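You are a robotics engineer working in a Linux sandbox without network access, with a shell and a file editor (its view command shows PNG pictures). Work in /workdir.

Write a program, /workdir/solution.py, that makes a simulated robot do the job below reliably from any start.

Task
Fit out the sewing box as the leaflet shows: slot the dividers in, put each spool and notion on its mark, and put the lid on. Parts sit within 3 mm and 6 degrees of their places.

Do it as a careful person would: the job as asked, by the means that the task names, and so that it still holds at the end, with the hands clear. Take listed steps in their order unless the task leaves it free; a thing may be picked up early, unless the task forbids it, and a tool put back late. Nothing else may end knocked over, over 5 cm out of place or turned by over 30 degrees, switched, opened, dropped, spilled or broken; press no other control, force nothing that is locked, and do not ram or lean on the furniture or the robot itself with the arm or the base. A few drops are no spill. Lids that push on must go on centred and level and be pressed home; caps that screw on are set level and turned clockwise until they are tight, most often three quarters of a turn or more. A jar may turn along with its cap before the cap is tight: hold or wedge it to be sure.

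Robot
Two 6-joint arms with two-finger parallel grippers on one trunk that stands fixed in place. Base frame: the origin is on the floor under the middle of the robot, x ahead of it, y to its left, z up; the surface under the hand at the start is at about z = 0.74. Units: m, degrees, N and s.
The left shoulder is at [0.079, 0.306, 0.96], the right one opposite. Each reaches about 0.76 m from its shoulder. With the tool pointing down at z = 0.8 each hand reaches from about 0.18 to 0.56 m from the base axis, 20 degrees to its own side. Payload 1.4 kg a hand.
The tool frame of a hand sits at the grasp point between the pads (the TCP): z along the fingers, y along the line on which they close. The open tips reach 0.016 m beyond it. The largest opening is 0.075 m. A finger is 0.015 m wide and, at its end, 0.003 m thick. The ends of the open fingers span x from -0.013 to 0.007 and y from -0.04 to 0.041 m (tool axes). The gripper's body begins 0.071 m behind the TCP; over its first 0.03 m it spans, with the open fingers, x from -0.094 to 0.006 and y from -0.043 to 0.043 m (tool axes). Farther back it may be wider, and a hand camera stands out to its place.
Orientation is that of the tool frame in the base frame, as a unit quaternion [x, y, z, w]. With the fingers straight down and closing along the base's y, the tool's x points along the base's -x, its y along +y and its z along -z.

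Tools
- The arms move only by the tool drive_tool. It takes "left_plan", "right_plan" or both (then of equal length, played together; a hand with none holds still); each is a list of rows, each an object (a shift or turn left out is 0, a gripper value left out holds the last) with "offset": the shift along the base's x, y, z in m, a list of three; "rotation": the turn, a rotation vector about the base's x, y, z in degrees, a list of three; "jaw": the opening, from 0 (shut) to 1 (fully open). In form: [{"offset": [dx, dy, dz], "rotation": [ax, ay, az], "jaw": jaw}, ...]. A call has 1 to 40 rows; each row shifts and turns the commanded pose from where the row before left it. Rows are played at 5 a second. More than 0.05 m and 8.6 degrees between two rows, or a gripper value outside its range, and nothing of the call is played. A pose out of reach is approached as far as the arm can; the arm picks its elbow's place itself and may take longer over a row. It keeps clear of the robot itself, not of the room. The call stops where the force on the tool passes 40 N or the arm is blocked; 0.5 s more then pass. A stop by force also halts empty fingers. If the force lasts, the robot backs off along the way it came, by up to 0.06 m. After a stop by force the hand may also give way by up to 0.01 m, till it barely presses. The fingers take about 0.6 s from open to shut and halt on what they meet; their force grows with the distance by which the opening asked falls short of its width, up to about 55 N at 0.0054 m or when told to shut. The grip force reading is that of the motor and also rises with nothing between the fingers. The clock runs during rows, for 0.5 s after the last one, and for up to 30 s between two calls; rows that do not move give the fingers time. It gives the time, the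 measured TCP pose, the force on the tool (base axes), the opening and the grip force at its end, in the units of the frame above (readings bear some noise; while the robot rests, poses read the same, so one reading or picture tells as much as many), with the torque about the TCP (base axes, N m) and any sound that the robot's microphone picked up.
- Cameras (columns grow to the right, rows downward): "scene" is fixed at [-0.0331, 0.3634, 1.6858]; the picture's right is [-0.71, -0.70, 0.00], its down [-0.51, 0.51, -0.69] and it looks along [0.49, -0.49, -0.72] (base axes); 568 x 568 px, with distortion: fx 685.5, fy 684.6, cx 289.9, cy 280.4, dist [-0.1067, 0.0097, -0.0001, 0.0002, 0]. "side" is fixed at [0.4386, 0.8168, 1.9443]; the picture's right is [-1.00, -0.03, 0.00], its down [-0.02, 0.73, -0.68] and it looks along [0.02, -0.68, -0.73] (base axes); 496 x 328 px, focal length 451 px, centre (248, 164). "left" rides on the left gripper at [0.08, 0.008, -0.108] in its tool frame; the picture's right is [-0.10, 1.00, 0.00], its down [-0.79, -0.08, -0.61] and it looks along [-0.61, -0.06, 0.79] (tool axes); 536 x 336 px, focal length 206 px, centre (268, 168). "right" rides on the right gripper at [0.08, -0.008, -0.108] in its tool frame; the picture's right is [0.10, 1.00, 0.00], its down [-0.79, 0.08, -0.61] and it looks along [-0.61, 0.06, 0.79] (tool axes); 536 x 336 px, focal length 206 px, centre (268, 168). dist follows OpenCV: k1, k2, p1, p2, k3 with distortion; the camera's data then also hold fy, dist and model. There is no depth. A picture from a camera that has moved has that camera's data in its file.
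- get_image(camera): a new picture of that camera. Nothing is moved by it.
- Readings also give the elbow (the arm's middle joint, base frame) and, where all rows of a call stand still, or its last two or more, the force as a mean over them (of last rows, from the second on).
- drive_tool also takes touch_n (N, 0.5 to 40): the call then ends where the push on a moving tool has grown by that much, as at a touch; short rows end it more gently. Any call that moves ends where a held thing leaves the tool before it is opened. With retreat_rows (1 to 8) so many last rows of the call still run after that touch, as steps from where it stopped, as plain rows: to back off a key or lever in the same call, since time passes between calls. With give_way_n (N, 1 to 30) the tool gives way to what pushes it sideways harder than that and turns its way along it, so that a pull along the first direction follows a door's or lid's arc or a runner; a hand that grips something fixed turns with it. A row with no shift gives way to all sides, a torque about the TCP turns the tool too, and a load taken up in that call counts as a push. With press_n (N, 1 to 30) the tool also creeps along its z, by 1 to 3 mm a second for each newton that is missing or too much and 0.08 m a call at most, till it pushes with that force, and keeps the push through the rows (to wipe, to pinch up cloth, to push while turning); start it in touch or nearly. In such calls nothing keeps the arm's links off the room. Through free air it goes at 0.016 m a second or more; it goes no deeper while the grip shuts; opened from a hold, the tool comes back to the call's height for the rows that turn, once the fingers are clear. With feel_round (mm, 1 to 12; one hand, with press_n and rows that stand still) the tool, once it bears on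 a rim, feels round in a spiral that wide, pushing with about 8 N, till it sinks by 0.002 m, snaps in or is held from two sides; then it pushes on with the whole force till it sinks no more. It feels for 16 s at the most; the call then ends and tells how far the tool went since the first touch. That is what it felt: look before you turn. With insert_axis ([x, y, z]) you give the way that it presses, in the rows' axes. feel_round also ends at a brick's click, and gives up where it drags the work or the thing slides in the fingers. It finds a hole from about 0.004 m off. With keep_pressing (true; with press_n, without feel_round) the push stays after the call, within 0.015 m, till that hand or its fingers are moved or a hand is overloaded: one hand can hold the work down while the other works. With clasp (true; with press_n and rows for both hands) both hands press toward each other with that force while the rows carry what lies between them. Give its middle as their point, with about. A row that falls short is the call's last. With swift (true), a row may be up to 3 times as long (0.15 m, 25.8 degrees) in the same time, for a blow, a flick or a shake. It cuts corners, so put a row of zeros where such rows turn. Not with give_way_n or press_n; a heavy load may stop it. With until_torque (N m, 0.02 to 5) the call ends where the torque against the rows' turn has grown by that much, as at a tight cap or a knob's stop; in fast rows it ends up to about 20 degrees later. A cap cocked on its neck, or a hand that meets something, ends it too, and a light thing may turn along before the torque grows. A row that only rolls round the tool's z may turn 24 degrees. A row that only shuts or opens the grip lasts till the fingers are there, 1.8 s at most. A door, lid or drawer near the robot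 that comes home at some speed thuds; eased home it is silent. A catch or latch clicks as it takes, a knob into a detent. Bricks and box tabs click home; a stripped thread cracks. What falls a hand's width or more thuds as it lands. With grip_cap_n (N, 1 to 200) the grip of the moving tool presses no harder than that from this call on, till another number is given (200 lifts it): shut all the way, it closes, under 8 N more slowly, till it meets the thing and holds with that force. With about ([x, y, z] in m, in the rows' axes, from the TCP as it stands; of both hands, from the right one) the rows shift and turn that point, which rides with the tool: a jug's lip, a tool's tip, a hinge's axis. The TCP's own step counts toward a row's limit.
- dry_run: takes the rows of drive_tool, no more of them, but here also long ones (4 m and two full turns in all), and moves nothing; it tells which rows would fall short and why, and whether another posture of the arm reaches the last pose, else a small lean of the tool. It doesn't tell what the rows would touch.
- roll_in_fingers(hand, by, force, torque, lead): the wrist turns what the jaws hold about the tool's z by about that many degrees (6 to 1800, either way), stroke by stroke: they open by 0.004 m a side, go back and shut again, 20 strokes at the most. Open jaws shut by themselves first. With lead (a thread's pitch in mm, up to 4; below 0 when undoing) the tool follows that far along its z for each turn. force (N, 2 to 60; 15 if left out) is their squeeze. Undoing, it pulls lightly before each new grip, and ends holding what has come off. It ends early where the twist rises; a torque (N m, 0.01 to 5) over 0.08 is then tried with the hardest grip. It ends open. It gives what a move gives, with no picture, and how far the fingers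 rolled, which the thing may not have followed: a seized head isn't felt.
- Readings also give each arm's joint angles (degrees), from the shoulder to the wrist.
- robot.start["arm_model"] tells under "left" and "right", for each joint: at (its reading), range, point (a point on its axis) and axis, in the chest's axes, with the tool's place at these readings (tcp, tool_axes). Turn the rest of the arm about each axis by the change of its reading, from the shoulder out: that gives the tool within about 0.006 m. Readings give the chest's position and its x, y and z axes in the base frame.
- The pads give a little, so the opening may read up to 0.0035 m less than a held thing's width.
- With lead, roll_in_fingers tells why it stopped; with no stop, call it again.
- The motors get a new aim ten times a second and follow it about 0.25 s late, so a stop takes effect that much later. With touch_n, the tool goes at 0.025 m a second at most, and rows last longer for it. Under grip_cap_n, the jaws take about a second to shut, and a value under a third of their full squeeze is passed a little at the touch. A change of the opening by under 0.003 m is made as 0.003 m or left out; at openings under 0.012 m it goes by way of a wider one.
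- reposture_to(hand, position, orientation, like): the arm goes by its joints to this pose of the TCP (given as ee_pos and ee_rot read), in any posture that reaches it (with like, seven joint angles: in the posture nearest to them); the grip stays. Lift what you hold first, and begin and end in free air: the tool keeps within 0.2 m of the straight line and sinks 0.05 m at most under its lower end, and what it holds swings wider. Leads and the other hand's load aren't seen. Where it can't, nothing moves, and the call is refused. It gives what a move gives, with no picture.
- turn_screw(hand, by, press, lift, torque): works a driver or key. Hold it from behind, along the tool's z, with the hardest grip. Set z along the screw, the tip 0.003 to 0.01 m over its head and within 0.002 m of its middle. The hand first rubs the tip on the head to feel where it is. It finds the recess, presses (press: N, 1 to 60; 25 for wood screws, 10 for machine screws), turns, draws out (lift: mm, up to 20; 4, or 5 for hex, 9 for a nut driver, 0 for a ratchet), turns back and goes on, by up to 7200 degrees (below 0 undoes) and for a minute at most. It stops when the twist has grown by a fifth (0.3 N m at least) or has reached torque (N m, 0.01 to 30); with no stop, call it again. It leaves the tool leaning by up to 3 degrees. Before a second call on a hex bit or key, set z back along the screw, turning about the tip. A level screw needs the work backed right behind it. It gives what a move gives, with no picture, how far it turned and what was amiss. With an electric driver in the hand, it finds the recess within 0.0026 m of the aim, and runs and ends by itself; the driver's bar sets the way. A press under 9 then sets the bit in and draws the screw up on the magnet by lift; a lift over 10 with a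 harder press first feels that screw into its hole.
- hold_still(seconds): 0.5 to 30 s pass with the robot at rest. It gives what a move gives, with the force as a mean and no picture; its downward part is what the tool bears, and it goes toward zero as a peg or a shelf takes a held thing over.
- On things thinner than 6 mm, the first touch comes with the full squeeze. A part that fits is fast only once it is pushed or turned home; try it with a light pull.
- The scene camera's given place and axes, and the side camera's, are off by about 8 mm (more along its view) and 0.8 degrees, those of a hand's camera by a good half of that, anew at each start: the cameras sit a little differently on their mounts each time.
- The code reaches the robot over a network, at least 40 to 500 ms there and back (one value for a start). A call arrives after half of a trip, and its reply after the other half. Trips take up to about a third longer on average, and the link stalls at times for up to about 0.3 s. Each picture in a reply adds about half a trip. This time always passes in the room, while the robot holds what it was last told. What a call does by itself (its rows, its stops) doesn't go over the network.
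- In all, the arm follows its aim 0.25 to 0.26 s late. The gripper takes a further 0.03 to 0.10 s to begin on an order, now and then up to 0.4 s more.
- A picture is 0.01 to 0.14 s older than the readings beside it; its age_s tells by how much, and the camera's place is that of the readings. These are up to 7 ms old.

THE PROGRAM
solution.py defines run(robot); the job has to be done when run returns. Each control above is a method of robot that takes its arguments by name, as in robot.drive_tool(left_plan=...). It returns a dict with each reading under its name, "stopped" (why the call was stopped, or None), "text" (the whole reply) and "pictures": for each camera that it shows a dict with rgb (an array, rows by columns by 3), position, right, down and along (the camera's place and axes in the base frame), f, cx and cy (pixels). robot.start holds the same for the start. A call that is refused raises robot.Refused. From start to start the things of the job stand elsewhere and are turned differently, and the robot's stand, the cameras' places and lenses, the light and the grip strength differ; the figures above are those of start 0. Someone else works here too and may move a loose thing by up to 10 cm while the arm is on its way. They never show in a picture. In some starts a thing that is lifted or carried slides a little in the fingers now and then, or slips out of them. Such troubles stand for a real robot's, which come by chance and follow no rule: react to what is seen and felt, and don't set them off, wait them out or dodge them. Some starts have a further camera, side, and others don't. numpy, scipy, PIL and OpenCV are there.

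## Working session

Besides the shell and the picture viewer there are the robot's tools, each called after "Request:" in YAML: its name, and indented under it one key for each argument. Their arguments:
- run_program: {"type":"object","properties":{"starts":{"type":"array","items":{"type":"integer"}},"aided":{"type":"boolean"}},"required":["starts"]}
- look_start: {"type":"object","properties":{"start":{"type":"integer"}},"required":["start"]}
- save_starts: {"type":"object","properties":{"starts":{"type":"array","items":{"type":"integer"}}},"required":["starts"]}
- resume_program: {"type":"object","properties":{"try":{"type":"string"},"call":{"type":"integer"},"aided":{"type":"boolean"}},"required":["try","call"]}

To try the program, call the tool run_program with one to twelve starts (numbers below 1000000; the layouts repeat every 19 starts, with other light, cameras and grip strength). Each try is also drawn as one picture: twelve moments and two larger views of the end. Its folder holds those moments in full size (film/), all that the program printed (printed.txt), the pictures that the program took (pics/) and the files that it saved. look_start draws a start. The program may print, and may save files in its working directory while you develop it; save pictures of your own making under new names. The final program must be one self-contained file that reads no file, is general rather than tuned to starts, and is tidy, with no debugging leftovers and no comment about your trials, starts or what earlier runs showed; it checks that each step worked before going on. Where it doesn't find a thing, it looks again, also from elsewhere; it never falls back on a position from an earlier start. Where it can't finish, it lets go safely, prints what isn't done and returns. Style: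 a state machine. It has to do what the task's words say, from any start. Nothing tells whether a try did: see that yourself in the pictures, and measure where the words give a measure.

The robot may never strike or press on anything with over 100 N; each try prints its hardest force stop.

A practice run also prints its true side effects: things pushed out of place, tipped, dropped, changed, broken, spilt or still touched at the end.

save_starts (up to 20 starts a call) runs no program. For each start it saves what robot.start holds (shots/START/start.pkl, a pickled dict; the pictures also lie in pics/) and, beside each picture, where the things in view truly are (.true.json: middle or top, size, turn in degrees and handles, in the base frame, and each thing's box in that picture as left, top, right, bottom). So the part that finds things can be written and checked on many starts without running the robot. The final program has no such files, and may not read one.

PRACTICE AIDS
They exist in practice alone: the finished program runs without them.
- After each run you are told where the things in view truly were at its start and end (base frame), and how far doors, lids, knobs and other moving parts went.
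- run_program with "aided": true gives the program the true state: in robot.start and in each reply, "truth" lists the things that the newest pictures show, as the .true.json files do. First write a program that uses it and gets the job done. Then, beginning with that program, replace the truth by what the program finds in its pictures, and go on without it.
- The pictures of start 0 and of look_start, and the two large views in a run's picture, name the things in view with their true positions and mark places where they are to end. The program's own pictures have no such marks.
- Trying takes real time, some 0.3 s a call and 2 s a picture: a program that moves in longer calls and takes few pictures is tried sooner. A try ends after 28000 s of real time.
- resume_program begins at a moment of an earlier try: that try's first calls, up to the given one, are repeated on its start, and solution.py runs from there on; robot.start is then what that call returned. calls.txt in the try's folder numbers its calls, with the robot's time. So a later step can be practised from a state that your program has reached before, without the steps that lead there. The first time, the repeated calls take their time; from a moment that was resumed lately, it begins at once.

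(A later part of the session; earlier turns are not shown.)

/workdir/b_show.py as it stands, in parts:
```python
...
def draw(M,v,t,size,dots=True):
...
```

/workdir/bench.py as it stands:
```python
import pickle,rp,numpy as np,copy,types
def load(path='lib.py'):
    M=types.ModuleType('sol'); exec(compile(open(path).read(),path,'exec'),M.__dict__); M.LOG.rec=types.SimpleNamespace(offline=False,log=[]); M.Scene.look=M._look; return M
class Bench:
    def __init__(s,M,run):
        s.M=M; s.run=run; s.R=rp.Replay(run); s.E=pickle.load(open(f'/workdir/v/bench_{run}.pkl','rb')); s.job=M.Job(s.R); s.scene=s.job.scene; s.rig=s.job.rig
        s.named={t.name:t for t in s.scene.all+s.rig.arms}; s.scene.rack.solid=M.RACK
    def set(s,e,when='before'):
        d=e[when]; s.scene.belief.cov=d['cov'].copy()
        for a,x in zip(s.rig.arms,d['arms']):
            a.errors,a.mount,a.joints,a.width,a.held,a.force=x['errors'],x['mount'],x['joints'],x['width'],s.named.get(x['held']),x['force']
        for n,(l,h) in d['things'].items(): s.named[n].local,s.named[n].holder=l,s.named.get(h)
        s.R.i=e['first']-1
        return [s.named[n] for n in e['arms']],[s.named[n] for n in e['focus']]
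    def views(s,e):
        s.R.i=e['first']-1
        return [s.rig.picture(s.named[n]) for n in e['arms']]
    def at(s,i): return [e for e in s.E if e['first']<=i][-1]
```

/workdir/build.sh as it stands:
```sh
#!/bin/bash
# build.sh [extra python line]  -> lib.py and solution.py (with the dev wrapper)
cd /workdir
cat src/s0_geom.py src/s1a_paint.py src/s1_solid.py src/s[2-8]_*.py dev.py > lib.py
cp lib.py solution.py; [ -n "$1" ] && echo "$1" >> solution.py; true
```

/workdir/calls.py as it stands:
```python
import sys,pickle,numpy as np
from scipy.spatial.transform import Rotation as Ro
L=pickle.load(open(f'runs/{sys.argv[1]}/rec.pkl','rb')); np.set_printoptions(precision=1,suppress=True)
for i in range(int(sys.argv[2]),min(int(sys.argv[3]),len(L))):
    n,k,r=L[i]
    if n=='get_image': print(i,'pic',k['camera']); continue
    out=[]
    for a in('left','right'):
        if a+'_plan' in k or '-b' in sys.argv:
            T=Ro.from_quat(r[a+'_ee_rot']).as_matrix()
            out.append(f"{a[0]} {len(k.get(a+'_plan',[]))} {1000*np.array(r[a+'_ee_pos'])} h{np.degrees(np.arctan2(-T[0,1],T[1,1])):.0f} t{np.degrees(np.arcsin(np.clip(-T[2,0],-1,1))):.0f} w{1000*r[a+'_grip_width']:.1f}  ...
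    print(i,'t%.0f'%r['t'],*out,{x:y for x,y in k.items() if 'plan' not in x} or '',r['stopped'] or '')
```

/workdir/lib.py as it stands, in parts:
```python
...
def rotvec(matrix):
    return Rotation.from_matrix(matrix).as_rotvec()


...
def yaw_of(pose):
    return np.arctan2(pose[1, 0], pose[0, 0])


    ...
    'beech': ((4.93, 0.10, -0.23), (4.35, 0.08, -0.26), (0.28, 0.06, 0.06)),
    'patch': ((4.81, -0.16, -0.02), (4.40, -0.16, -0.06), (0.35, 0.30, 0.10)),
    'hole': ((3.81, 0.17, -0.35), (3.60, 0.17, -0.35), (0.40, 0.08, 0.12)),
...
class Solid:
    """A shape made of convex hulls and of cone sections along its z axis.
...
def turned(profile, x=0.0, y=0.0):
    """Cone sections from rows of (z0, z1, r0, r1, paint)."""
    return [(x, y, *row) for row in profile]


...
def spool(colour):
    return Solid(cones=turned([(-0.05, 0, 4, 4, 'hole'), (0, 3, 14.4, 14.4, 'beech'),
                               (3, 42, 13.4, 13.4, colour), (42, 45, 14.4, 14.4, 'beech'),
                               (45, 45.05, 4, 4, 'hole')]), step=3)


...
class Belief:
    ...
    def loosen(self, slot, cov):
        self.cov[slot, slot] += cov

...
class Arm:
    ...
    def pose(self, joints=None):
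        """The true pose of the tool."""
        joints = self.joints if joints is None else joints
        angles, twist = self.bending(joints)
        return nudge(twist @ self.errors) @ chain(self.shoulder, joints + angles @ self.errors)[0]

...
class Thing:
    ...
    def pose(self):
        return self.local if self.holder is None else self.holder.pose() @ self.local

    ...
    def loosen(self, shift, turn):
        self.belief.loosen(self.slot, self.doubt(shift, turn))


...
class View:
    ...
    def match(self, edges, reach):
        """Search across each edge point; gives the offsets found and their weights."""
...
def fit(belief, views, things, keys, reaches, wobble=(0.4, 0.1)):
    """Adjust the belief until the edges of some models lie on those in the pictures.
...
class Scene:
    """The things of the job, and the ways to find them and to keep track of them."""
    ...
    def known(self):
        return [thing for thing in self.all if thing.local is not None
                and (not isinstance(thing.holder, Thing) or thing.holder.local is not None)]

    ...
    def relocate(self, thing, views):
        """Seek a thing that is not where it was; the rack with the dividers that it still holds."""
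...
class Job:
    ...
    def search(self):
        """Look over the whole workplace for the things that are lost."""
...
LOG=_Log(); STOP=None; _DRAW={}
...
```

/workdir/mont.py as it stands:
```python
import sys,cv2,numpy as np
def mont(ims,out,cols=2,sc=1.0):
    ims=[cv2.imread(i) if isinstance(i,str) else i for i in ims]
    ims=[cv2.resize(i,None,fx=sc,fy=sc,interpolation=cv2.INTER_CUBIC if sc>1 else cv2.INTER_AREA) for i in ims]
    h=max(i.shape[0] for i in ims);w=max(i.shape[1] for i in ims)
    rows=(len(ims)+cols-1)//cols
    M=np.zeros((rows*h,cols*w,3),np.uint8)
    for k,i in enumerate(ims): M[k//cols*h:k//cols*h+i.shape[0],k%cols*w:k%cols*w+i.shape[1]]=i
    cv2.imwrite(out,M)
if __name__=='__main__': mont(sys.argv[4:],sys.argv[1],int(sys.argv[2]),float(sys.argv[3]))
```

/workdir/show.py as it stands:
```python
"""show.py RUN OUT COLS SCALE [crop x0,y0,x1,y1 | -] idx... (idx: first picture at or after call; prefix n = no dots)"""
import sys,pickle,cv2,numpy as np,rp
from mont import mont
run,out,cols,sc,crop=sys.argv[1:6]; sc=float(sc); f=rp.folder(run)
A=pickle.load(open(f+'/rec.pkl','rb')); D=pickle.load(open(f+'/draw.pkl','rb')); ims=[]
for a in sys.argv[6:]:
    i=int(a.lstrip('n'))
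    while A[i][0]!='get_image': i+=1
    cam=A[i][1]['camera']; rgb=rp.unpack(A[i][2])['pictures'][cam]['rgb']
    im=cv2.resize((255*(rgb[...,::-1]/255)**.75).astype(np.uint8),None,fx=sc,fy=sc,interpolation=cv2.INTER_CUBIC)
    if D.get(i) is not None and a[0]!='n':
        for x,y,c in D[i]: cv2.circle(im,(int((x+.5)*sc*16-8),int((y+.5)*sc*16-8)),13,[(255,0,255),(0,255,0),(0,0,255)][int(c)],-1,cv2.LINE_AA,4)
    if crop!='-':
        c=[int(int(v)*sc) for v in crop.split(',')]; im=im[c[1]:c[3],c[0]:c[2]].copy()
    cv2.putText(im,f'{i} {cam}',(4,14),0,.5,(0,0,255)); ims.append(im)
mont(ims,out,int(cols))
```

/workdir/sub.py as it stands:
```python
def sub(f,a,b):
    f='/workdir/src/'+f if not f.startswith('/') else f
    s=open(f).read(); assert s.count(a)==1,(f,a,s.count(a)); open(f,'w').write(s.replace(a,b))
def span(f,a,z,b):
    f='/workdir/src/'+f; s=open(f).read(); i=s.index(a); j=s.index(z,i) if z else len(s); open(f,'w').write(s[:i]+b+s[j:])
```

View /workdir/v/a.png

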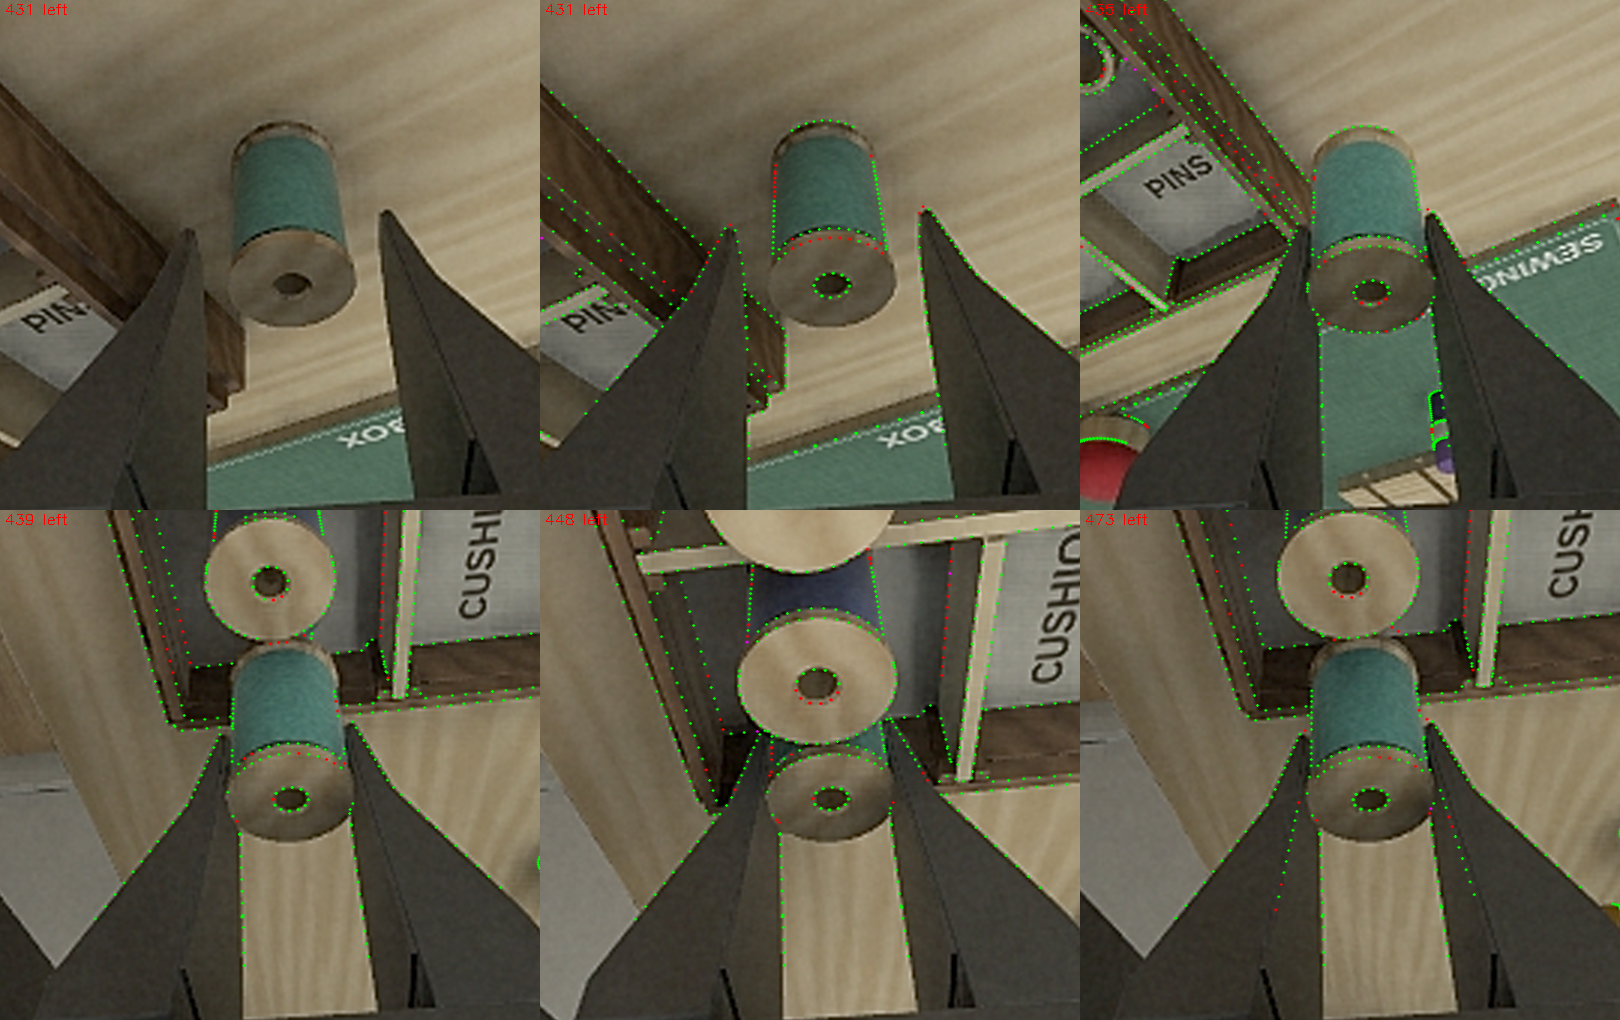

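```bash
cd /workdir; export OMP_NUM_THREADS=1 OPENBLAS_NUM_THREADS=1; python calls.py 018_start6 446 492 | grep -v pic; python - <<'E'
import bench,numpy as np
np.set_printoptions(precision=1,suppress=True,linewidth=170)
M=bench.load('lib.py'); B=bench.Bench(M,'018_start6')
for i in (380,400,415,431,435,437,439,441,448,454,460,466,471,473,477,481,530,540,660,680,690):
    e=B.at(i); arms,f=B.set(e,'after'); t=f[0]; a=arms[0]
    if t.local is None: continue
    b=B.scene.box.pose()
    print(e['first'],e['state'][-18:],'box',b[:3,3],'%.1f'%(M.yaw_of(b)/M.DEG),'loc',t.local[:3,3] if t.holder is a else '',t.local[:3,2]*57.3 if t.holder is a else '','axis',t.pose()[:2,2]*57.3,'err',a.errors[:6]/M.DEG,'q',a.joints/M.DEG)
E
```

```text
446 t1058 l 4 [ 262.2 -104.9  799.6] h-92 t17 w27.5 F[ 1.1 -0.5  0. ]  
447 t1059 l 4 [ 260.1 -106.   796.9] h-92 t17 w27.5 F[0.3 0.3 1. ]  
449 t1062 l 4 [ 261.2 -105.   798.6] h-92 t17 w27.5 F[ 0.7 -0.3 -0.7]  
450 t1064 l 4 [ 260.1 -105.8  800.1] h-92 t18 w27.5 F[ 1.  -0.1 -1.3]  
451 t1066 l 4 [ 261.2 -105.2  799.9] h-92 t18 w27.5 F[-0.4  0.9 -0.7]  
452 t1068 l 4 [ 260.  -105.8  800. ] h-92 t18 w27.5 F[ 0.1  0.8 -1. ]  
453 t1070 l 5 [ 261.1 -105.2  797. ] h-92 t18 w27.5 F[-0.5  1.4  1.5]  
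455 t1073 l 4 [ 261.3 -105.1  798.3] h-92 t18 w27.5 F[ 1.  -0.4 -0.8]  
456 t1074 l 4 [ 260.7 -105.6  798.5] h-92 t18 w27.5 F[-0.1  0.1 -0.6]  
457 t1076 l 4 [ 261.  -105.4  799.3] h-92 t18 w27.5 F[ 0.2 -0.2 -1.5]  
458 t1078 l 4 [ 260.8 -105.8  799.8] h-92 t18 w27.5 F[ 0.7  1.  -0.6]  
459 t1080 l 5 [ 260.3 -105.6  797.1] h-92 t18 w27.5 F[-0.4  1.5  1.9]  
461 t1083 l 4 [ 260.4 -106.   797.8] h-92 t18 w27.5 F[1.4 1.4 0.4]  
462 t1085 l 4 [ 260.9 -106.2  799.4] h-92 t19 w27.5 F[ 0.6 -0.3 -0.8]  
463 t1086 l 4 [ 260.4 -106.3  799.5] h-92 t19 w27.5 F[-0.7  2.9  0. ]  
464 t1088 l 4 [ 260.4 -106.4  799.5] h-92 t19 w27.5 F[-0.4  1.4 -1.5]  
465 t1090 l 5 [ 260.  -107.1  796.8] h-92 t19 w27.5 F[0.9 1.7 4.5]  
467 t1093 l 3 [ 259.8 -106.6  798.4] h-92 t18 w27.5 F[ 0.   0.3 -0.7]  
468 t1096 l 8 [ 261.5 -109.5  833.2] h-92 t19 w27.5 F[ 0.2 -0.4 -0.8]  
470 t1098 l 4 [ 262.1 -109.   832.8] h-92 t20 w27.5 F[-0.2 -0.4  0. ]  
472 t1108 l 38 [ 261.3 -110.1  827.1] h-92 t21 w27.5 F[0.3 0.1 5. ]  
474 t1111 l 3 [ 261.4 -110.5  828.9] h-92 t21 w27.5 F[ 0.3  0.7 -1.1]  
475 t1113 l 4 [ 261.8 -107.4  833.4] h-92 t20 w27.5 F[ 0.4  0.5 -1. ]  
477 t1116 l 4 [ 261.9 -109.   833.4] h-92 t20 w27.5 F[-0.5  0.3 -0.3]  
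478 t1117 l 4 [ 262.1 -109.   832.9] h-92 t20 w27.5 F[ 0.1 -0.7 -0.5]  
480 t1127 l 38 [ 261.  -109.7  827.2] h-92 t21 w27.5 F[ 0.4 -0.1  4.1]  
482 t1130 l 3 [ 261.8 -109.8  828.8] h-92 t21 w27.5 F[-0.1  1.3 -0.8]  
483 t1132 l 4 [ 261.1 -108.4  832.6] h-92 t20 w27.5 F[-0.6  0.2 -0.7]  
485 t1141 l 38 [ 262.7 -109.1  826.8] h-92 t21 w27.5 F[ 0.3 -0.6  3.6]  
487 t1144 l 2 [ 262.7 -108.7  827.5] h-92 t20 w27.5 F[-0.3  0.5 -0.2]  
488 t1146 l 4 [ 261.  -108.3  832.4] h-92 t20 w27.5 F[-0.2 -0.9  0.4]  
490 t1156 l 38 [ 261.4 -110.7  827.2] h-92 t21 w27.5 F[0.1 0.1 3.6]  
380 ] CHECK blue spool box [304.2   1.1 740.5] 90.1 loc   axis [0.4 1.1] err [ 0.3  0.3 -0.3  4.3  0.4 -2.1] q [  6.2  36.2 115.4  33.2  48.9 -78.2]
398  INSERT blue spool box [303.5   1.3 740.5] 90.1 loc [-3.6 -0.1  0.5] [11.6 -0.4 56.1] axis [-0.3  1.1] err [ 0.4  0.3 -0.3  4.3  0.4 -2. ] q [-62.   36.4  93.8  34.9   2.6  15.2]
414 ] LOWER blue spool box [303.4   1.6 740.5] 90.0 loc [-3.5 -0.1 -0.1] [ 7.  -0.  56.9] axis [ 0.9 -1. ] err [ 0.4  0.3 -0.3  4.3  0.4 -2. ] q [-62.5  40.5  92.1  34.7   1.7  15. ]
431 PPROACH teal spool box [303.    2.2 740.5] 90.0 loc   axis [ 0.2 -0.1] err [ 0.4  0.3 -0.3  4.3  0.4 -2. ] q [-29.8  19.4 129.5  17.   -0.8  -3.1]
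435 ] GRASP teal spool box [302.9   2.2 740.5] 90.0 loc [-2.4 -0.  -2.5] [10.3 -0.2 56.4] axis [-0.2  0. ] err [ 0.4  0.3 -0.3  4.3  0.4 -2. ] q [-29.6   9.2 122.2  34.5  -0.9  -2.8]
437 LINE_UP teal spool box [303.    2.1 740.5] 90.0 loc [-2.4 -0.1 -1.3] [10.6 -0.1 56.3] axis [0.4 0.3] err [ 0.4  0.3 -0.3  4.3  0.4 -2. ] q [-64.2  39.8  78.8  47.2   4.6  27.3]
439 LINE_UP teal spool box [303.    2.1 740.5] 89.9 loc [-2.5 -0.1 -1.1] [11.  -0.1 56.2] axis [0.1 0.5] err [ 0.4  0.3 -0.3  4.3  0.4 -2. ] q [-64.4  40.9  82.3  42.5   4.9  27.6]
441  INSERT teal spool box [303.6   2.1 740.5] 89.8 loc [-2.1 -0.1 -1.4] [12.7 -0.2 55.9] axis [-0.   1.5] err [ 0.4  0.3 -0.3  4.3  0.4 -2. ] q [-64.1  41.6  84.7  38.8   5.4  27.6]
448 ] LOWER teal spool box [303.4   2.  740.5] 89.9 loc [-1.8 -0.  -1.7] [13.4 -0.1 55.7] axis [0.1 0.9] err [ 0.4  0.3 -0.3  4.3  0.4 -2. ] q [-64.2  42.5  88.3  33.1   5.9  27.6]
454 ] LOWER teal spool box [303.4   1.9 740.5] 89.8 loc [-1.5 -0.  -2.1] [13.9 -0.1 55.6] axis [0.2 0.8] err [ 0.4  0.3 -0.3  4.3  0.4 -2. ] q [-63.9  42.   89.3  32.    6.2  27.9]
460 ] LOWER teal spool box [303.2   1.8 740.5] 89.8 loc [-1.4 -0.  -2.3] [14.5 -0.  55.4] axis [0.2 0.8] err [ 0.4  0.3 -0.3  4.3  0.4 -2. ] q [-63.9  41.6  90.1  31.1   6.4  27.7]
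466 ] LOWER teal spool box [303.1   1.1 740.5] 89.9 loc [-1.5 -0.  -2.6] [14.9 -0.  55.3] axis [0.2 0.6] err [ 0.4  0.3 -0.3  4.3  0.4 -2. ] q [-63.9  41.4  90.6  30.1   6.6  27.2]
471 LINE_UP teal spool box [303.2   0.6 740.5] 89.8 loc [-1.4 -0.  -2.5] [15.6 -0.  55.1] axis [0.5 0.4] err [ 0.4  0.3 -0.3  4.3  0.5 -2. ] q [-63.7  37.7  88.2  35.3   6.9  27.5]
473  INSERT teal spool box [303.2   0.6 740.5] 89.8 loc [-1.5 -0.  -2.6] [15.4  0.  55.2] axis [ 0.2 -0.6] err [ 0.4  0.3 -0.3  4.3  0.4 -2. ] q [-63.6  37.9  89.3  33.5   7.6  27.6]
476 LINE_UP teal spool box [303.3   0.6 740.5] 89.8 loc [-1.4 -0.  -2.6] [15.7 -0.  55.1] axis [0.1 0.5] err [ 0.4  0.3 -0.3  4.3  0.5 -2. ] q [-63.6  37.4  88.4  35.5   7.2  27.8]
481  INSERT teal spool box [303.1   0.5 740.5] 89.8 loc [-1.4 -0.  -2.7] [15.7  0.1 55.1] axis [ 0.3 -0.6] err [ 0.4  0.3 -0.3  4.3  0.5 -2. ] q [-63.6  37.6  89.8  33.    7.6  27.5]
528 LINE_UP teal spool box [302.6  -0.7 740.5] 90.1 loc [-0.8 -0.2 -1.3] [ 3.1  0.4 57.2] axis [0.  0.5] err [ 0.4  0.3 -0.3  4.3  0.5 -2. ] q [-65.2  49.   62.8  61.4   1.9  26.5]
539 LINE_UP teal spool box [303.3   0.1 740.5] 90.0 loc [-0.4 -0.1 -1.8] [ 3.7  0.8 57.2] axis [ 0.3 -0.1] err [ 0.4  0.3 -0.3  4.3  0.5 -1.9] q [-65.2  48.3  69.5  54.3   2.5  26.7]
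659  INSERT teal spool box [302.6  -1.5 740.5] 90.0 loc [-2.9 -0.  -3.7] [15.4 -0.2 55.2] axis [ 0.7 -0.1] err [ 0.5  0.3 -0.3  4.4  0.5 -1.9] q [-63.7  38.6  88.2  36.2  10.2  42.2]
680 PPROACH teal spool box [301.9  -2.9 740.5] 90.2 loc   axis [-1.6 -0.7] err [ 0.5  0.4 -0.3  4.4  0.5 -1.9] q [-28.8  11.1 124.5  31.1   0.3  -4.3]
689 ] GRASP teal spool box [301.9  -2.9 740.5] 90.2 loc [-1.3 -0.2 -1.9] [ 8.7 -0.5 56.6] axis [-0.7 -1.5] err [ 0.5  0.4 -0.3  4.4  0.5 -1.9] q [-28.9   9.6 121.4  36.3   0.   -5.4]
```

```bash
cd /workdir; export OMP_NUM_THREADS=1 OPENBLAS_NUM_THREADS=1; python show.py 018_start6 v/a.png 4 6 240,90,306,190 n435 435 n441 441 n471 471 n473 473; awk '/^\[51[3-9] /{p=1} /^\[72[0-9] /{exit} p' runs/018_start6/log.txt | grep -E "^\[|seen" | awk '/^\[/{s=$3} /seen/{print s,$0}' | grep -E "INSERT|LOWER" | cut -c1-32,50-90 | tr -s ' ' | paste - - | head -20
```

```text
INSERT seen [ 0.1 -0.4 29.2 0.3 -0.9 4.7]	INSERT seen [-0.6 0.4 29.7 -0.5 -0.4 2.8]
INSERT seen [-2.2 -0.1 30. -0.5 -0.2 3.9]	INSERT seen [-2.1 -0.1 30.3 -0.2 -0.4 2.4]
INSERT seen [-1.2 -0.2 30.2 -0.9 0.4 3. ]	INSERT seen [-0.7 0.2 29.8 -1. 1.2 3.2]
INSERT seen [ 1. -1.9 19.2 1.1 -0.4 -0.5]	LOWER seen [ 0.5 -2.2 -0.2 03 0.8 0.3]
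LOWER seen [ 0.8 -2.8 0.1 0.3 1.4 2.6]	LOWER seen [ 0.8 -3.4 0.4 0.7 1.4 2.3]
LOWER seen [ 1. -3.5 0.6 1.1 1. 4. ]	INSERT seen [-0.5 2.4 30.1 -. 0.1 5.7]
INSERT seen [-1.4 0.2 30.2 -0.6 -0.2 4.7]	INSERT seen [-0.1 2.6 30.4 -0.3 -0.4 3.3]
INSERT seen [-1.7 -1.5 30.3 -0.3 1.3 1.7]	INSERT seen [-1.1 0.3 30.2 -0.1 1.4 4.5]
INSERT seen [ 0.9 -1.3 21.2 0.6 -0.1 0.9]	LOWER seen [ 0.1 -1. -1.1 0.4 0. -0.2]
```

View /workdir/v/a.png

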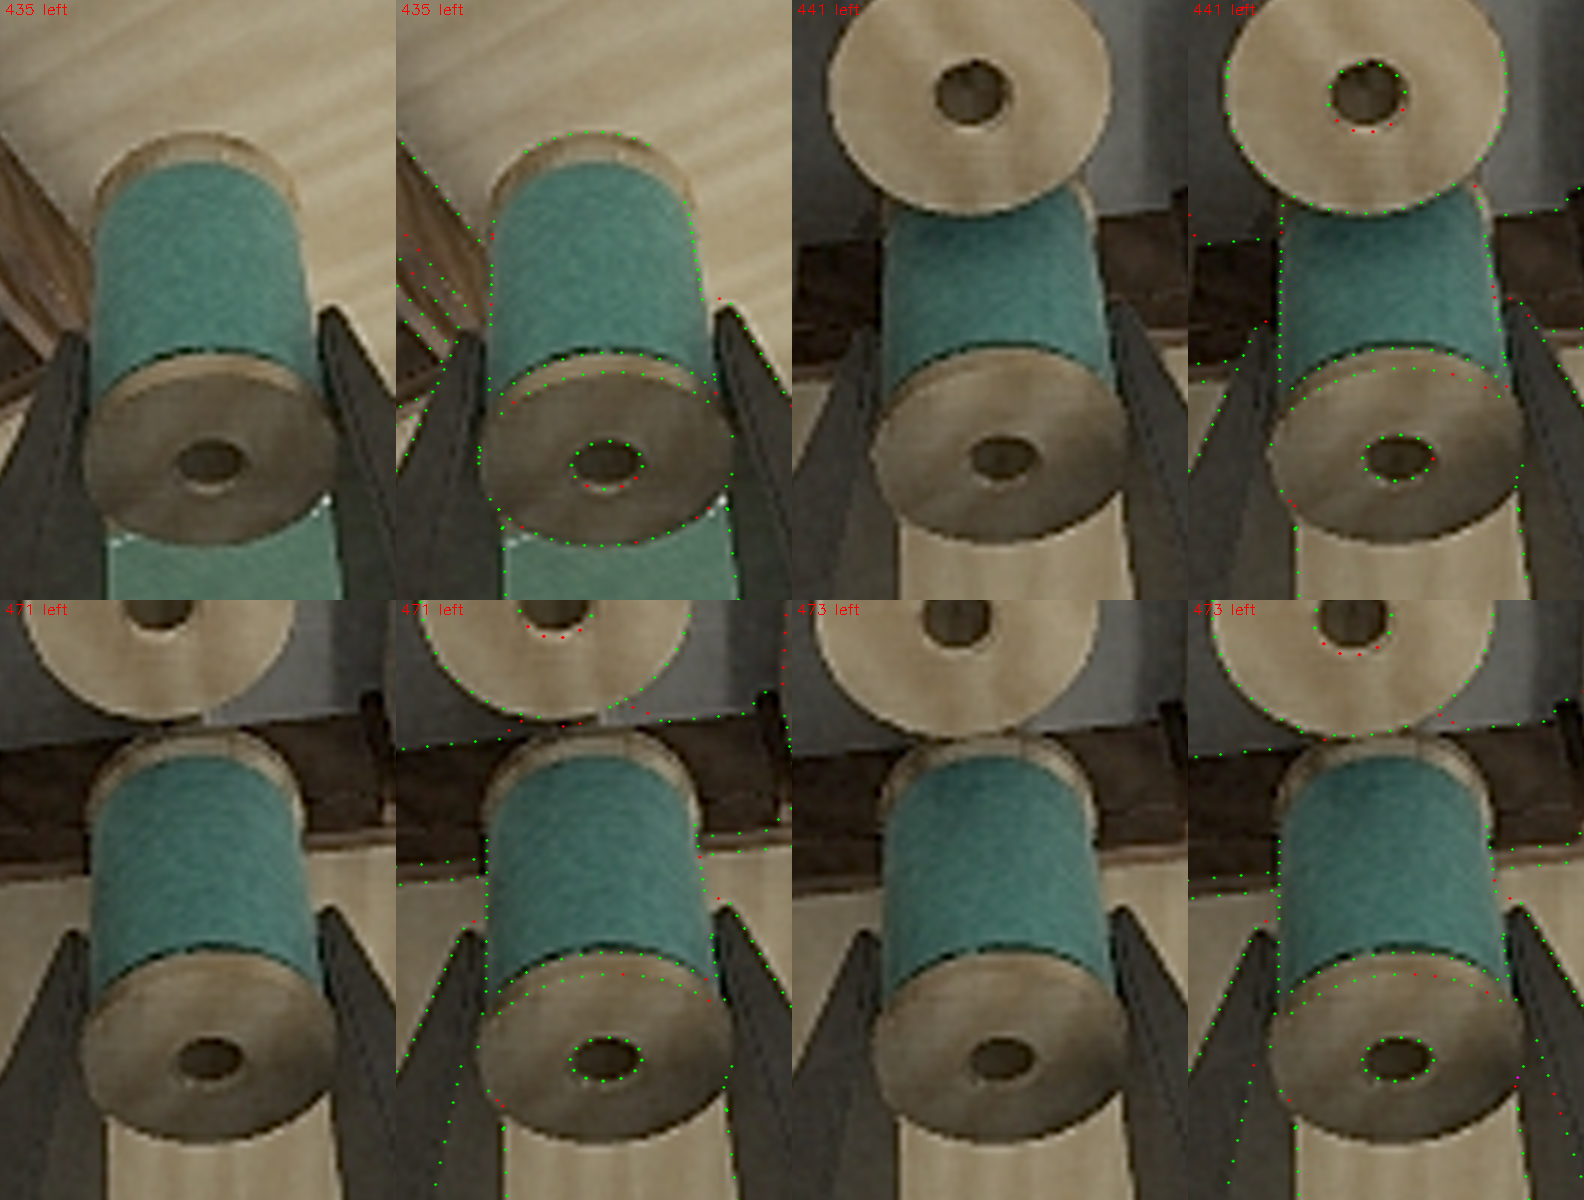

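```bash
cd /workdir; export OMP_NUM_THREADS=1 OPENBLAS_NUM_THREADS=1; cp lib.py old/lib_018.py; python - <<'E'
from sub import *
sub('s1a_paint.py',"    'patch':","    'ledge': ((4.40, 0.08, -0.26), (4.35, 0.08, -0.26), (0.28, 0.06, 0.06)),\n    'patch':")
span('s2_shapes.py',"    return Solid(cones=turned([(-0.05","\n\n\nFLOOR","""    return Solid(cones=turned([
        (-0.05, 0, 4, 4, 'hole'), (0, 2.95, 14.4, 14.4, 'beech'), (2.95, 3, 14.4, 14.4, 'ledge'),
        (3, 42, 13.4, 13.4, colour), (42, 42.05, 14.4, 14.4, 'ledge'),
        (42.05, 45, 14.4, 14.4, 'beech'), (45, 45.05, 4, 4, 'hole')]), step=3)""")
E
./build.sh; cat > b_tilt.py <<'E'
"""in-hand foot position of spools along the tool's x, refitted from a loose prior, against the value at the grasp"""
import sys,bench,numpy as np,glob
np.set_printoptions(precision=1,suppress=True,linewidth=170)
Ms=[bench.load(f) for f in sys.argv[1].split(',')]
for run in sys.argv[2:]:
    Bs=[bench.Bench(M,run) for M in Ms]; rows=[]
    for k,e in enumerate(Bs[0].E):
        if not e['focus'] or 'spool' not in e['focus'][0]: continue
        st=e['state'].split()[2]
        if st=='GRASP':
            arms,f=Bs[0].set(e); t=f[0]; ref=t.local.copy(); n=0
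        elif st=='LINE_UP' and n<2:
            n+=1; r=[]
            for M,B in zip(Ms,Bs):
                arms,f=B.set(e); t=f[0]; t.local=ref.copy(); t.loosen((2,0.03,2),(0.2,4,0.2)); V=B.views(e); kn=B.scene.known()
                q=M.fit(B.scene.belief,V,kn,kn+B.scene.fingers,(8,5,3,2))
                d=M.rotvec(t.local[:3,:3]@ref[:3,:3].T)[1]/M.DEG; ax=np.kron(np.eye(2),t.local[:3,:3]); C=ax@B.scene.belief.cov[t.slot,t.slot]@ax.T
                r+=[d,C[4,4]**.5/M.DEG,q[t][1]*10]
            rows.append(r)
    rows=np.array(rows); print(run,len(rows),'mean',rows.mean(0),'rms',np.sqrt((rows**2).mean(0))[::3],'max',abs(rows).max(0)[::3])
E
(python b_tilt.py old/lib_018.py,lib.py 018_start6 018_start8 017_start12 017_start14 > /tmp/t1.txt 2>&1 & python b_tilt.py old/lib_018.py,lib.py 017_start18 017_start9 016_start3 016_start4 016_start17 > /tmp/t2.txt 2>&1; wait); cat /tmp/t1.txt /tmp/t2.txt
python - <<'E'
import bench,numpy as np
np.set_printoptions(precision=2,suppress=True,linewidth=170)
M=bench.load('lib.py'); B=bench.Bench(M,'018_start8'); M.LOG.verbose=True
fine=M.Scene.settle
def settle(s,t,p): print('   try yaw %.0f'%(M.yaw_of(p)/M.DEG),p[:3,3]); fine(s,t,p)
M.Scene.settle=settle
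for i in (63,67,71):
    e=B.at(i); arms,f=B.set(e); print(e['first'],e['state'],'yaw before %.0f'%(M.yaw_of(B.scene.box.pose())/M.DEG)); V=B.views(e); B.scene.relocate(B.scene.box,V)
E
python show.py 018_start8 v/a.png 3 1 - 62 66 70 78 n80 87
```

```text
018_start6 14 mean [ 1.1  0.8  8.6 -0.7  0.4  8.2] rms [1.7 1.5] max [3.2 2.7]
018_start8 8 mean [ 0.4  0.6  7.7 -0.6  0.4  7.7] rms [0.9 0.8] max [2.1 1.3]
017_start12 8 mean [ 1.1  0.7  7.3 -0.5  0.4  6.8] rms [1.8 1.5] max [2.9 2.5]
017_start14 8 mean [ 0.9  0.6  8.  -0.2  0.4  7.3] rms [1.5 0.8] max [3.7 1.3]
017_start18 8 mean [-0.1  0.6  7.2 -0.8  0.4  7. ] rms [1.1 2.2] max [2.4 4.1]
017_start9 8 mean [ 0.   0.6  7.9 -0.6  0.4  7.1] rms [1.7 2.4] max [3.2 4.6]
016_start3 8 mean [ 1.1  0.6  7.5 -0.6  0.4  7.6] rms [2.  1.5] max [4.4 2.8]
016_start4 8 mean [0.7 0.8 7.1 2.1 0.5 6.4] rms [1.6 5.1] max [ 2.3 12.7]
016_start17 8 mean [ 1.1  0.8  7.7 -0.1  0.5  7.2] rms [1.6 2.1] max [3.5 5. ]
63 [60 t=136] APPROACH box yaw before -91
   try yaw -86 [ 576.76 -168.6   747.85]
    box [ 600. -120.  762.] [ 573.55 -164.81  765.87] 0 [ 455.77    0.84 1411.91    5.21]
   try yaw 97 [ 585.21 -168.6   747.85]
    box [ 600. -120.  762.] [ 585.05 -168.4   765.85] 0 [ 297.59    0.21 1056.07    3.76]
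   try yaw 174 [ 621.13 -130.56  747.85]
    box [ 600. -120.  762.] [ 619.91 -129.41  766.51] 1 [488.24   0.23 917.23   2.96]
   try yaw -7 [ 625.35 -134.79  747.85]
    box [ 600. -120.  762.] [ 625.08 -134.9   766.69] 1 [459.75   0.24 898.1    2.78]
   try yaw 146 [ 730.14 -221.76  747.85]
    box [ 690. -245.  762.] [ 729.87 -221.13  765.85] 1 [270.58   0.25 371.28   1.39]
   try yaw -24 [ 740.71 -217.53  747.85]
    box [ 690. -245.  762.] [ 740.65 -216.14  765.84] 1 [206.86   0.27 397.45   1.49]
   try yaw -73 [ 613.94 -179.5   747.85]
    box [ 690. -245.  762.] [ 613.12 -179.74  765.09] 1 [393.6    0.24 656.97   2.22]
   try yaw 97 [ 706.9  -168.94  747.85]
    box [ 690. -245.  762.] [ 708.31 -169.36  765.43] 1 [276.42   0.27 399.71   1.29]
   try yaw 13 [ 735.56 -106.06  747.85]
    box [725. -30. 762.] [ 734.79 -104.51  766.6 ] 0 [283.67   0.24 433.17   1.47]
   try yaw -167 [ 744.02 -106.06  747.85]
    box [725. -30. 762.] [ 746.19 -105.85  767.34] 2 [309.65   0.25 432.18   1.49]
   try yaw -27 [ 775.71 -106.06  747.85]
    box [725. -30. 762.] [ 776.54 -107.62  765.18] 2 [141.07   0.17 281.4    1.15]
   try yaw 153 [ 775.71 -106.06  747.85]
    box [725. -30. 762.] [ 776.28 -108.66  765.31] 2 [163.35   0.23 296.43   1.2 ]
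   try yaw -91 [ 573.54 -164.82  747.87]
67 [64 t=156] APPROACH box yaw before 89
   try yaw -90 [ 573.31 -162.53  747.85]
    box [ 605. -190.  762.] [ 574.18 -161.68  765.85] 0 [ 647.6     0.92 1581.57    5.2 ]
   try yaw 86 [ 573.31 -158.31  747.85]
    box [ 605. -190.  762.] [ 572.57 -159.62  765.89] 0 [ 344.01    0.4  1300.3     4.32]
   try yaw -157 [ 634.58 -164.65  747.85]
    box [ 605. -190.  762.] [ 635.99 -165.    764.6 ] 2 [579.84   0.23 853.39   2.09]
   try yaw 23 [ 621.9  -168.87  747.85]
    box [ 605. -190.  762.] [ 623.01 -168.34  765.45] 2 [560.66   0.16 970.49   2.6 ]
   try yaw -117 [ 608.73 -126.06  747.85]
    box [670. -50. 762.] [ 607.09 -126.15  766.08] 2 [542.88   0.26 805.31   2.26]
   try yaw 53 [746.06 -52.11 747.85]
    box [670. -50. 762.] [744.14 -51.63 766.05] 1 [336.74   0.3  254.14   0.82]
   try yaw 104 [697.47 -41.55 747.85]
    box [670. -50. 762.] [697.51 -39.29 765.33] 1 [273.51   0.25 225.64   0.8 ]
   try yaw 176 [ 746.06 -113.38  747.85]
    box [670. -50. 762.] [ 746.   -112.8   765.99] 1 [356.65   0.31 267.37   0.88]
   try yaw 173 [ 748.24 -218.16  747.85]
    box [ 725. -290.  762.] [ 746.79 -218.36  764.47] 2 [344.73   0.21 162.52   0.54]
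   try yaw -10 [ 748.24 -218.16  747.85]
    box [ 725. -290.  762.] [ 746.38 -220.29  767.39] 0 [329.27   0.31 245.44   0.81]
   try yaw -91 [ 574.2  -161.64  747.85]
71 [64 t=156] APPROACH box yaw before 89
   try yaw -90 [ 580.84 -161.34  747.85]
    box [ 640. -155.  762.] [ 575.9 -163.9  765.8] 0 [ 622.68    0.92 1216.04    3.62]
   try yaw 4 [ 629.44 -195.14  747.85]
    box [ 640. -155.  762.] [ 628.37 -196.16  767.2 ] 0 [577.38   0.17 793.06   2.13]
   try yaw -124 [ 618.87 -148.66  747.85]
    box [ 640. -155.  762.] [ 617.67 -149.11  765.85] 1 [551.97   0.26 656.1    1.64]
   try yaw 44 [ 608.31 -155.    747.85]
    box [ 640. -155.  762.] [ 608.38 -155.61  766.14] 1 [504.06   0.15 721.46   1.79]
   try yaw 34 [728.24 -78.38 747.85]
    box [705. -15. 762.] [727.82 -78.49 764.18] 1 [280.72   0.3  463.04   1.65]
   try yaw -146 [728.24 -65.71 747.85]
    box [705. -15. 762.] [724.53 -64.94 763.79] 2 [283.05   0.21 410.14   1.51]
   try yaw 100 [700.77 -55.14 747.85]
    box [705. -15. 762.] [699.89 -54.83 765.74] 1 [222.04   0.25 418.65   1.83]
   try yaw -94 [724.02 -67.82 747.85]
    box [705. -15. 762.] [721.08 -69.84 766.67] 1 [418.85   0.32 407.22   1.78]
   try yaw 176 [ 626.06 -208.16  747.85]
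    box [ 550. -280.  762.] [ 622.9  -209.1   766.49] 0 [437.86   0.23 713.4    2.  ]
   try yaw -4 [ 626.06 -208.16  747.85]
    box [ 550. -280.  762.] [ 625.11 -209.14  765.46] 1 [532.73   0.19 771.89   2.12]
   try yaw -44 [ 621.84 -203.94  747.85]
    box [ 550. -280.  762.] [ 622.22 -204.3   765.5 ] 1 [522.24   0.21 299.16   0.88]
   try yaw 136 [ 617.61 -212.39  747.85]
    box [ 550. -280.  762.] [ 616.69 -213.13  766.63] 1 [520.88   0.19 247.73   0.74]
   try yaw -4 [ 745.14 -229.5   747.85]
    box [ 705. -295.  762.] [ 748.04 -230.21  766.32] 1 [139.71   0.44 435.88   2.05]
   try yaw 164 [ 745.14 -233.73  747.85]
    box [ 705. -295.  762.] [ 744.86 -234.59  764.54] 1 [263.82   0.26 349.22   1.64]
   try yaw 133 [ 730.35 -218.94  747.85]
    box [ 705. -295.  762.] [ 729.12 -220.34  766.38] 1 [261.43   0.3  292.12   1.43]
   try yaw -56 [ 734.58 -223.16  747.85]
    box [ 705. -295.  762.] [ 736.3  -222.67  766.72] 1 [236.33   0.28 267.33   1.39]
   try yaw -92 [ 575.92 -163.85  747.8 ]
```

View /workdir/v/a.png

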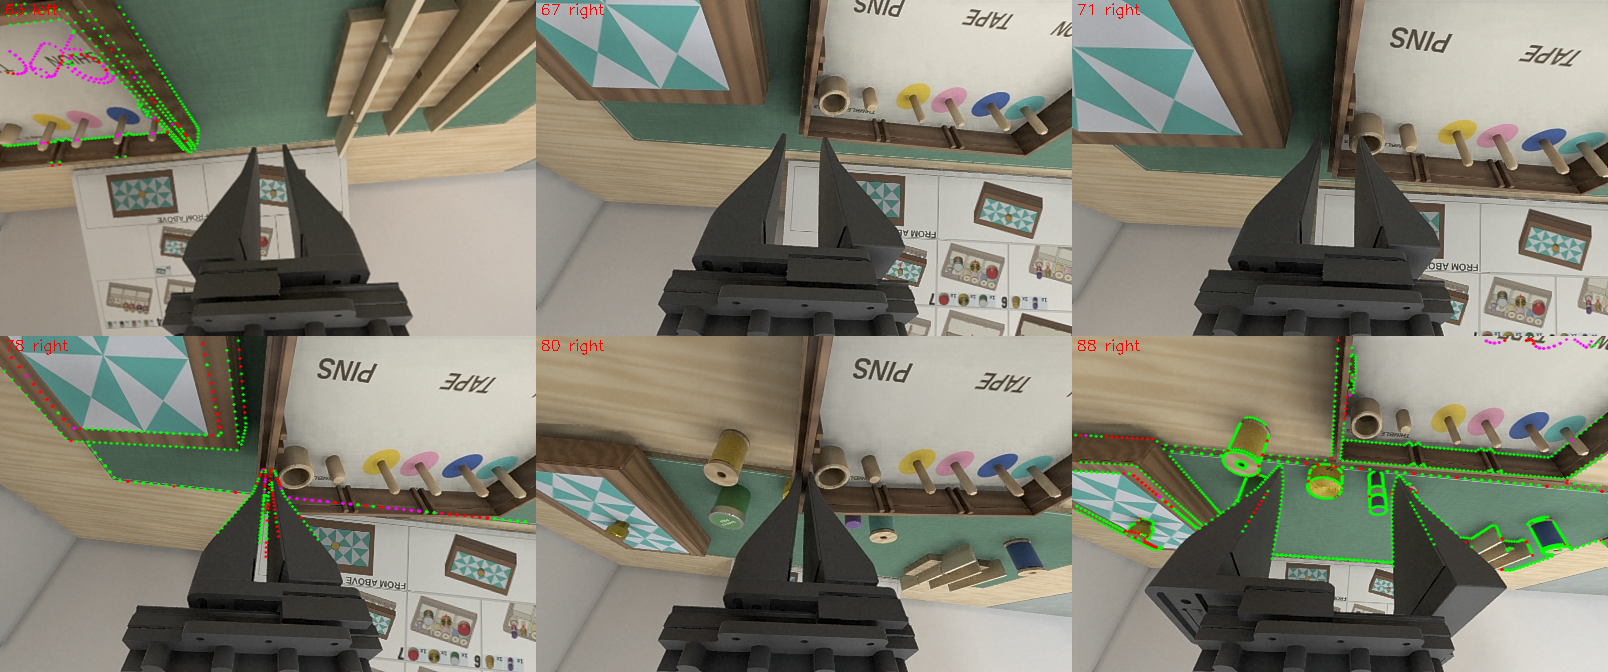

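```bash
cd /workdir; export OMP_NUM_THREADS=1 OPENBLAS_NUM_THREADS=1; cat > b_tilt2.py <<'E'
import sys,bench,numpy as np,cv2
from b_show import draw
from mont import mont
M=bench.load('lib.py'); ims=[]
for run in sys.argv[1:]:
    B=bench.Bench(M,run)
    for k,e in enumerate(B.E):
        if not e['focus'] or 'spool' not in e['focus'][0]: continue
        st=e['state'].split()[2]
        if st=='GRASP':
            arms,f=B.set(e); t=f[0]; ref=t.local.copy(); n=0
        elif st=='LINE_UP' and n<2:
            n+=1
            arms,f=B.set(e); t=f[0]; t.local=ref.copy(); t.loosen((2,0.03,2),(0.2,4,0.2)); V=B.views(e); kn=B.scene.known()
            q=M.fit(B.scene.belief,V,kn,kn+B.scene.fingers,(8,5,3,2))
            d=M.rotvec(t.local[:3,:3]@ref[:3,:3].T)[1]/M.DEG
            if abs(d)>2.4:
                im=draw(M,V[0],t,320); cv2.putText(im,'%s %d %.1f'%(run[4:],e['first'],d),(4,14),0,.5,(0,0,255)); ims.append(im)
mont(ims[:15],'v/a.png',5)
E
python b_tilt2.py 016_start4 017_start9 017_start18 016_start17 018_start6; python - <<'E'
import re,glob,numpy as np,collections
S=collections.defaultdict(list)
for f in glob.glob('/workdir/runs/01[5-8]*/log.txt'):
    if '018_start8' in f: continue
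    for l in open(f):
        m=re.match(r'\[\d+ t=\d+\] (\w+) ?(.*)',l)
        if m: st=(m[1],'box' if m[2]=='box' else 'lid' if m[2]=='lid' else 'other')
        m=re.search(r"\('box', (\d+), ([\d.]+)\)",l)
        if m: S[st].append(float(m[2]))
for k,v in S.items(): print(k,len(v),np.percentile(v,[0,2,10,50]).round(2))
E
```

```text
('APPROACH', 'box') 79 [0.17 0.69 0.87 0.94]
('GRASP', 'box') 25 [0.87 0.87 0.9  0.92]
('SET_DOWN', 'box') 51 [0.84 0.85 0.87 0.92]
('CHECK', 'box') 25 [0.28 0.56 0.88 0.93]
('LINE_UP', 'other') 715 [0.59 0.7  0.78 0.88]
('INSERT', 'other') 336 [0.55 0.68 0.76 0.86]
('LOWER', 'other') 543 [0.31 0.66 0.72 0.83]
('CHECK', 'other') 238 [0.54 0.67 0.76 0.88]
('REVIEW', 'other') 42 [0.61 0.64 0.66 0.8 ]
('LINE_UP', 'lid') 69 [0.   0.   0.59 0.86]
('INSERT', 'lid') 24 [0.   0.35 0.8  0.99]
('LOWER', 'lid') 56 [0.   0.7  0.86 0.99]
('CHECK', 'lid') 19 [0.   0.   0.66 0.96]
('APPROACH', 'lid') 10 [0.08 0.08 0.1  0.16]
('EASE_IN', 'other') 4 [0.9  0.9  0.91 0.94]
```

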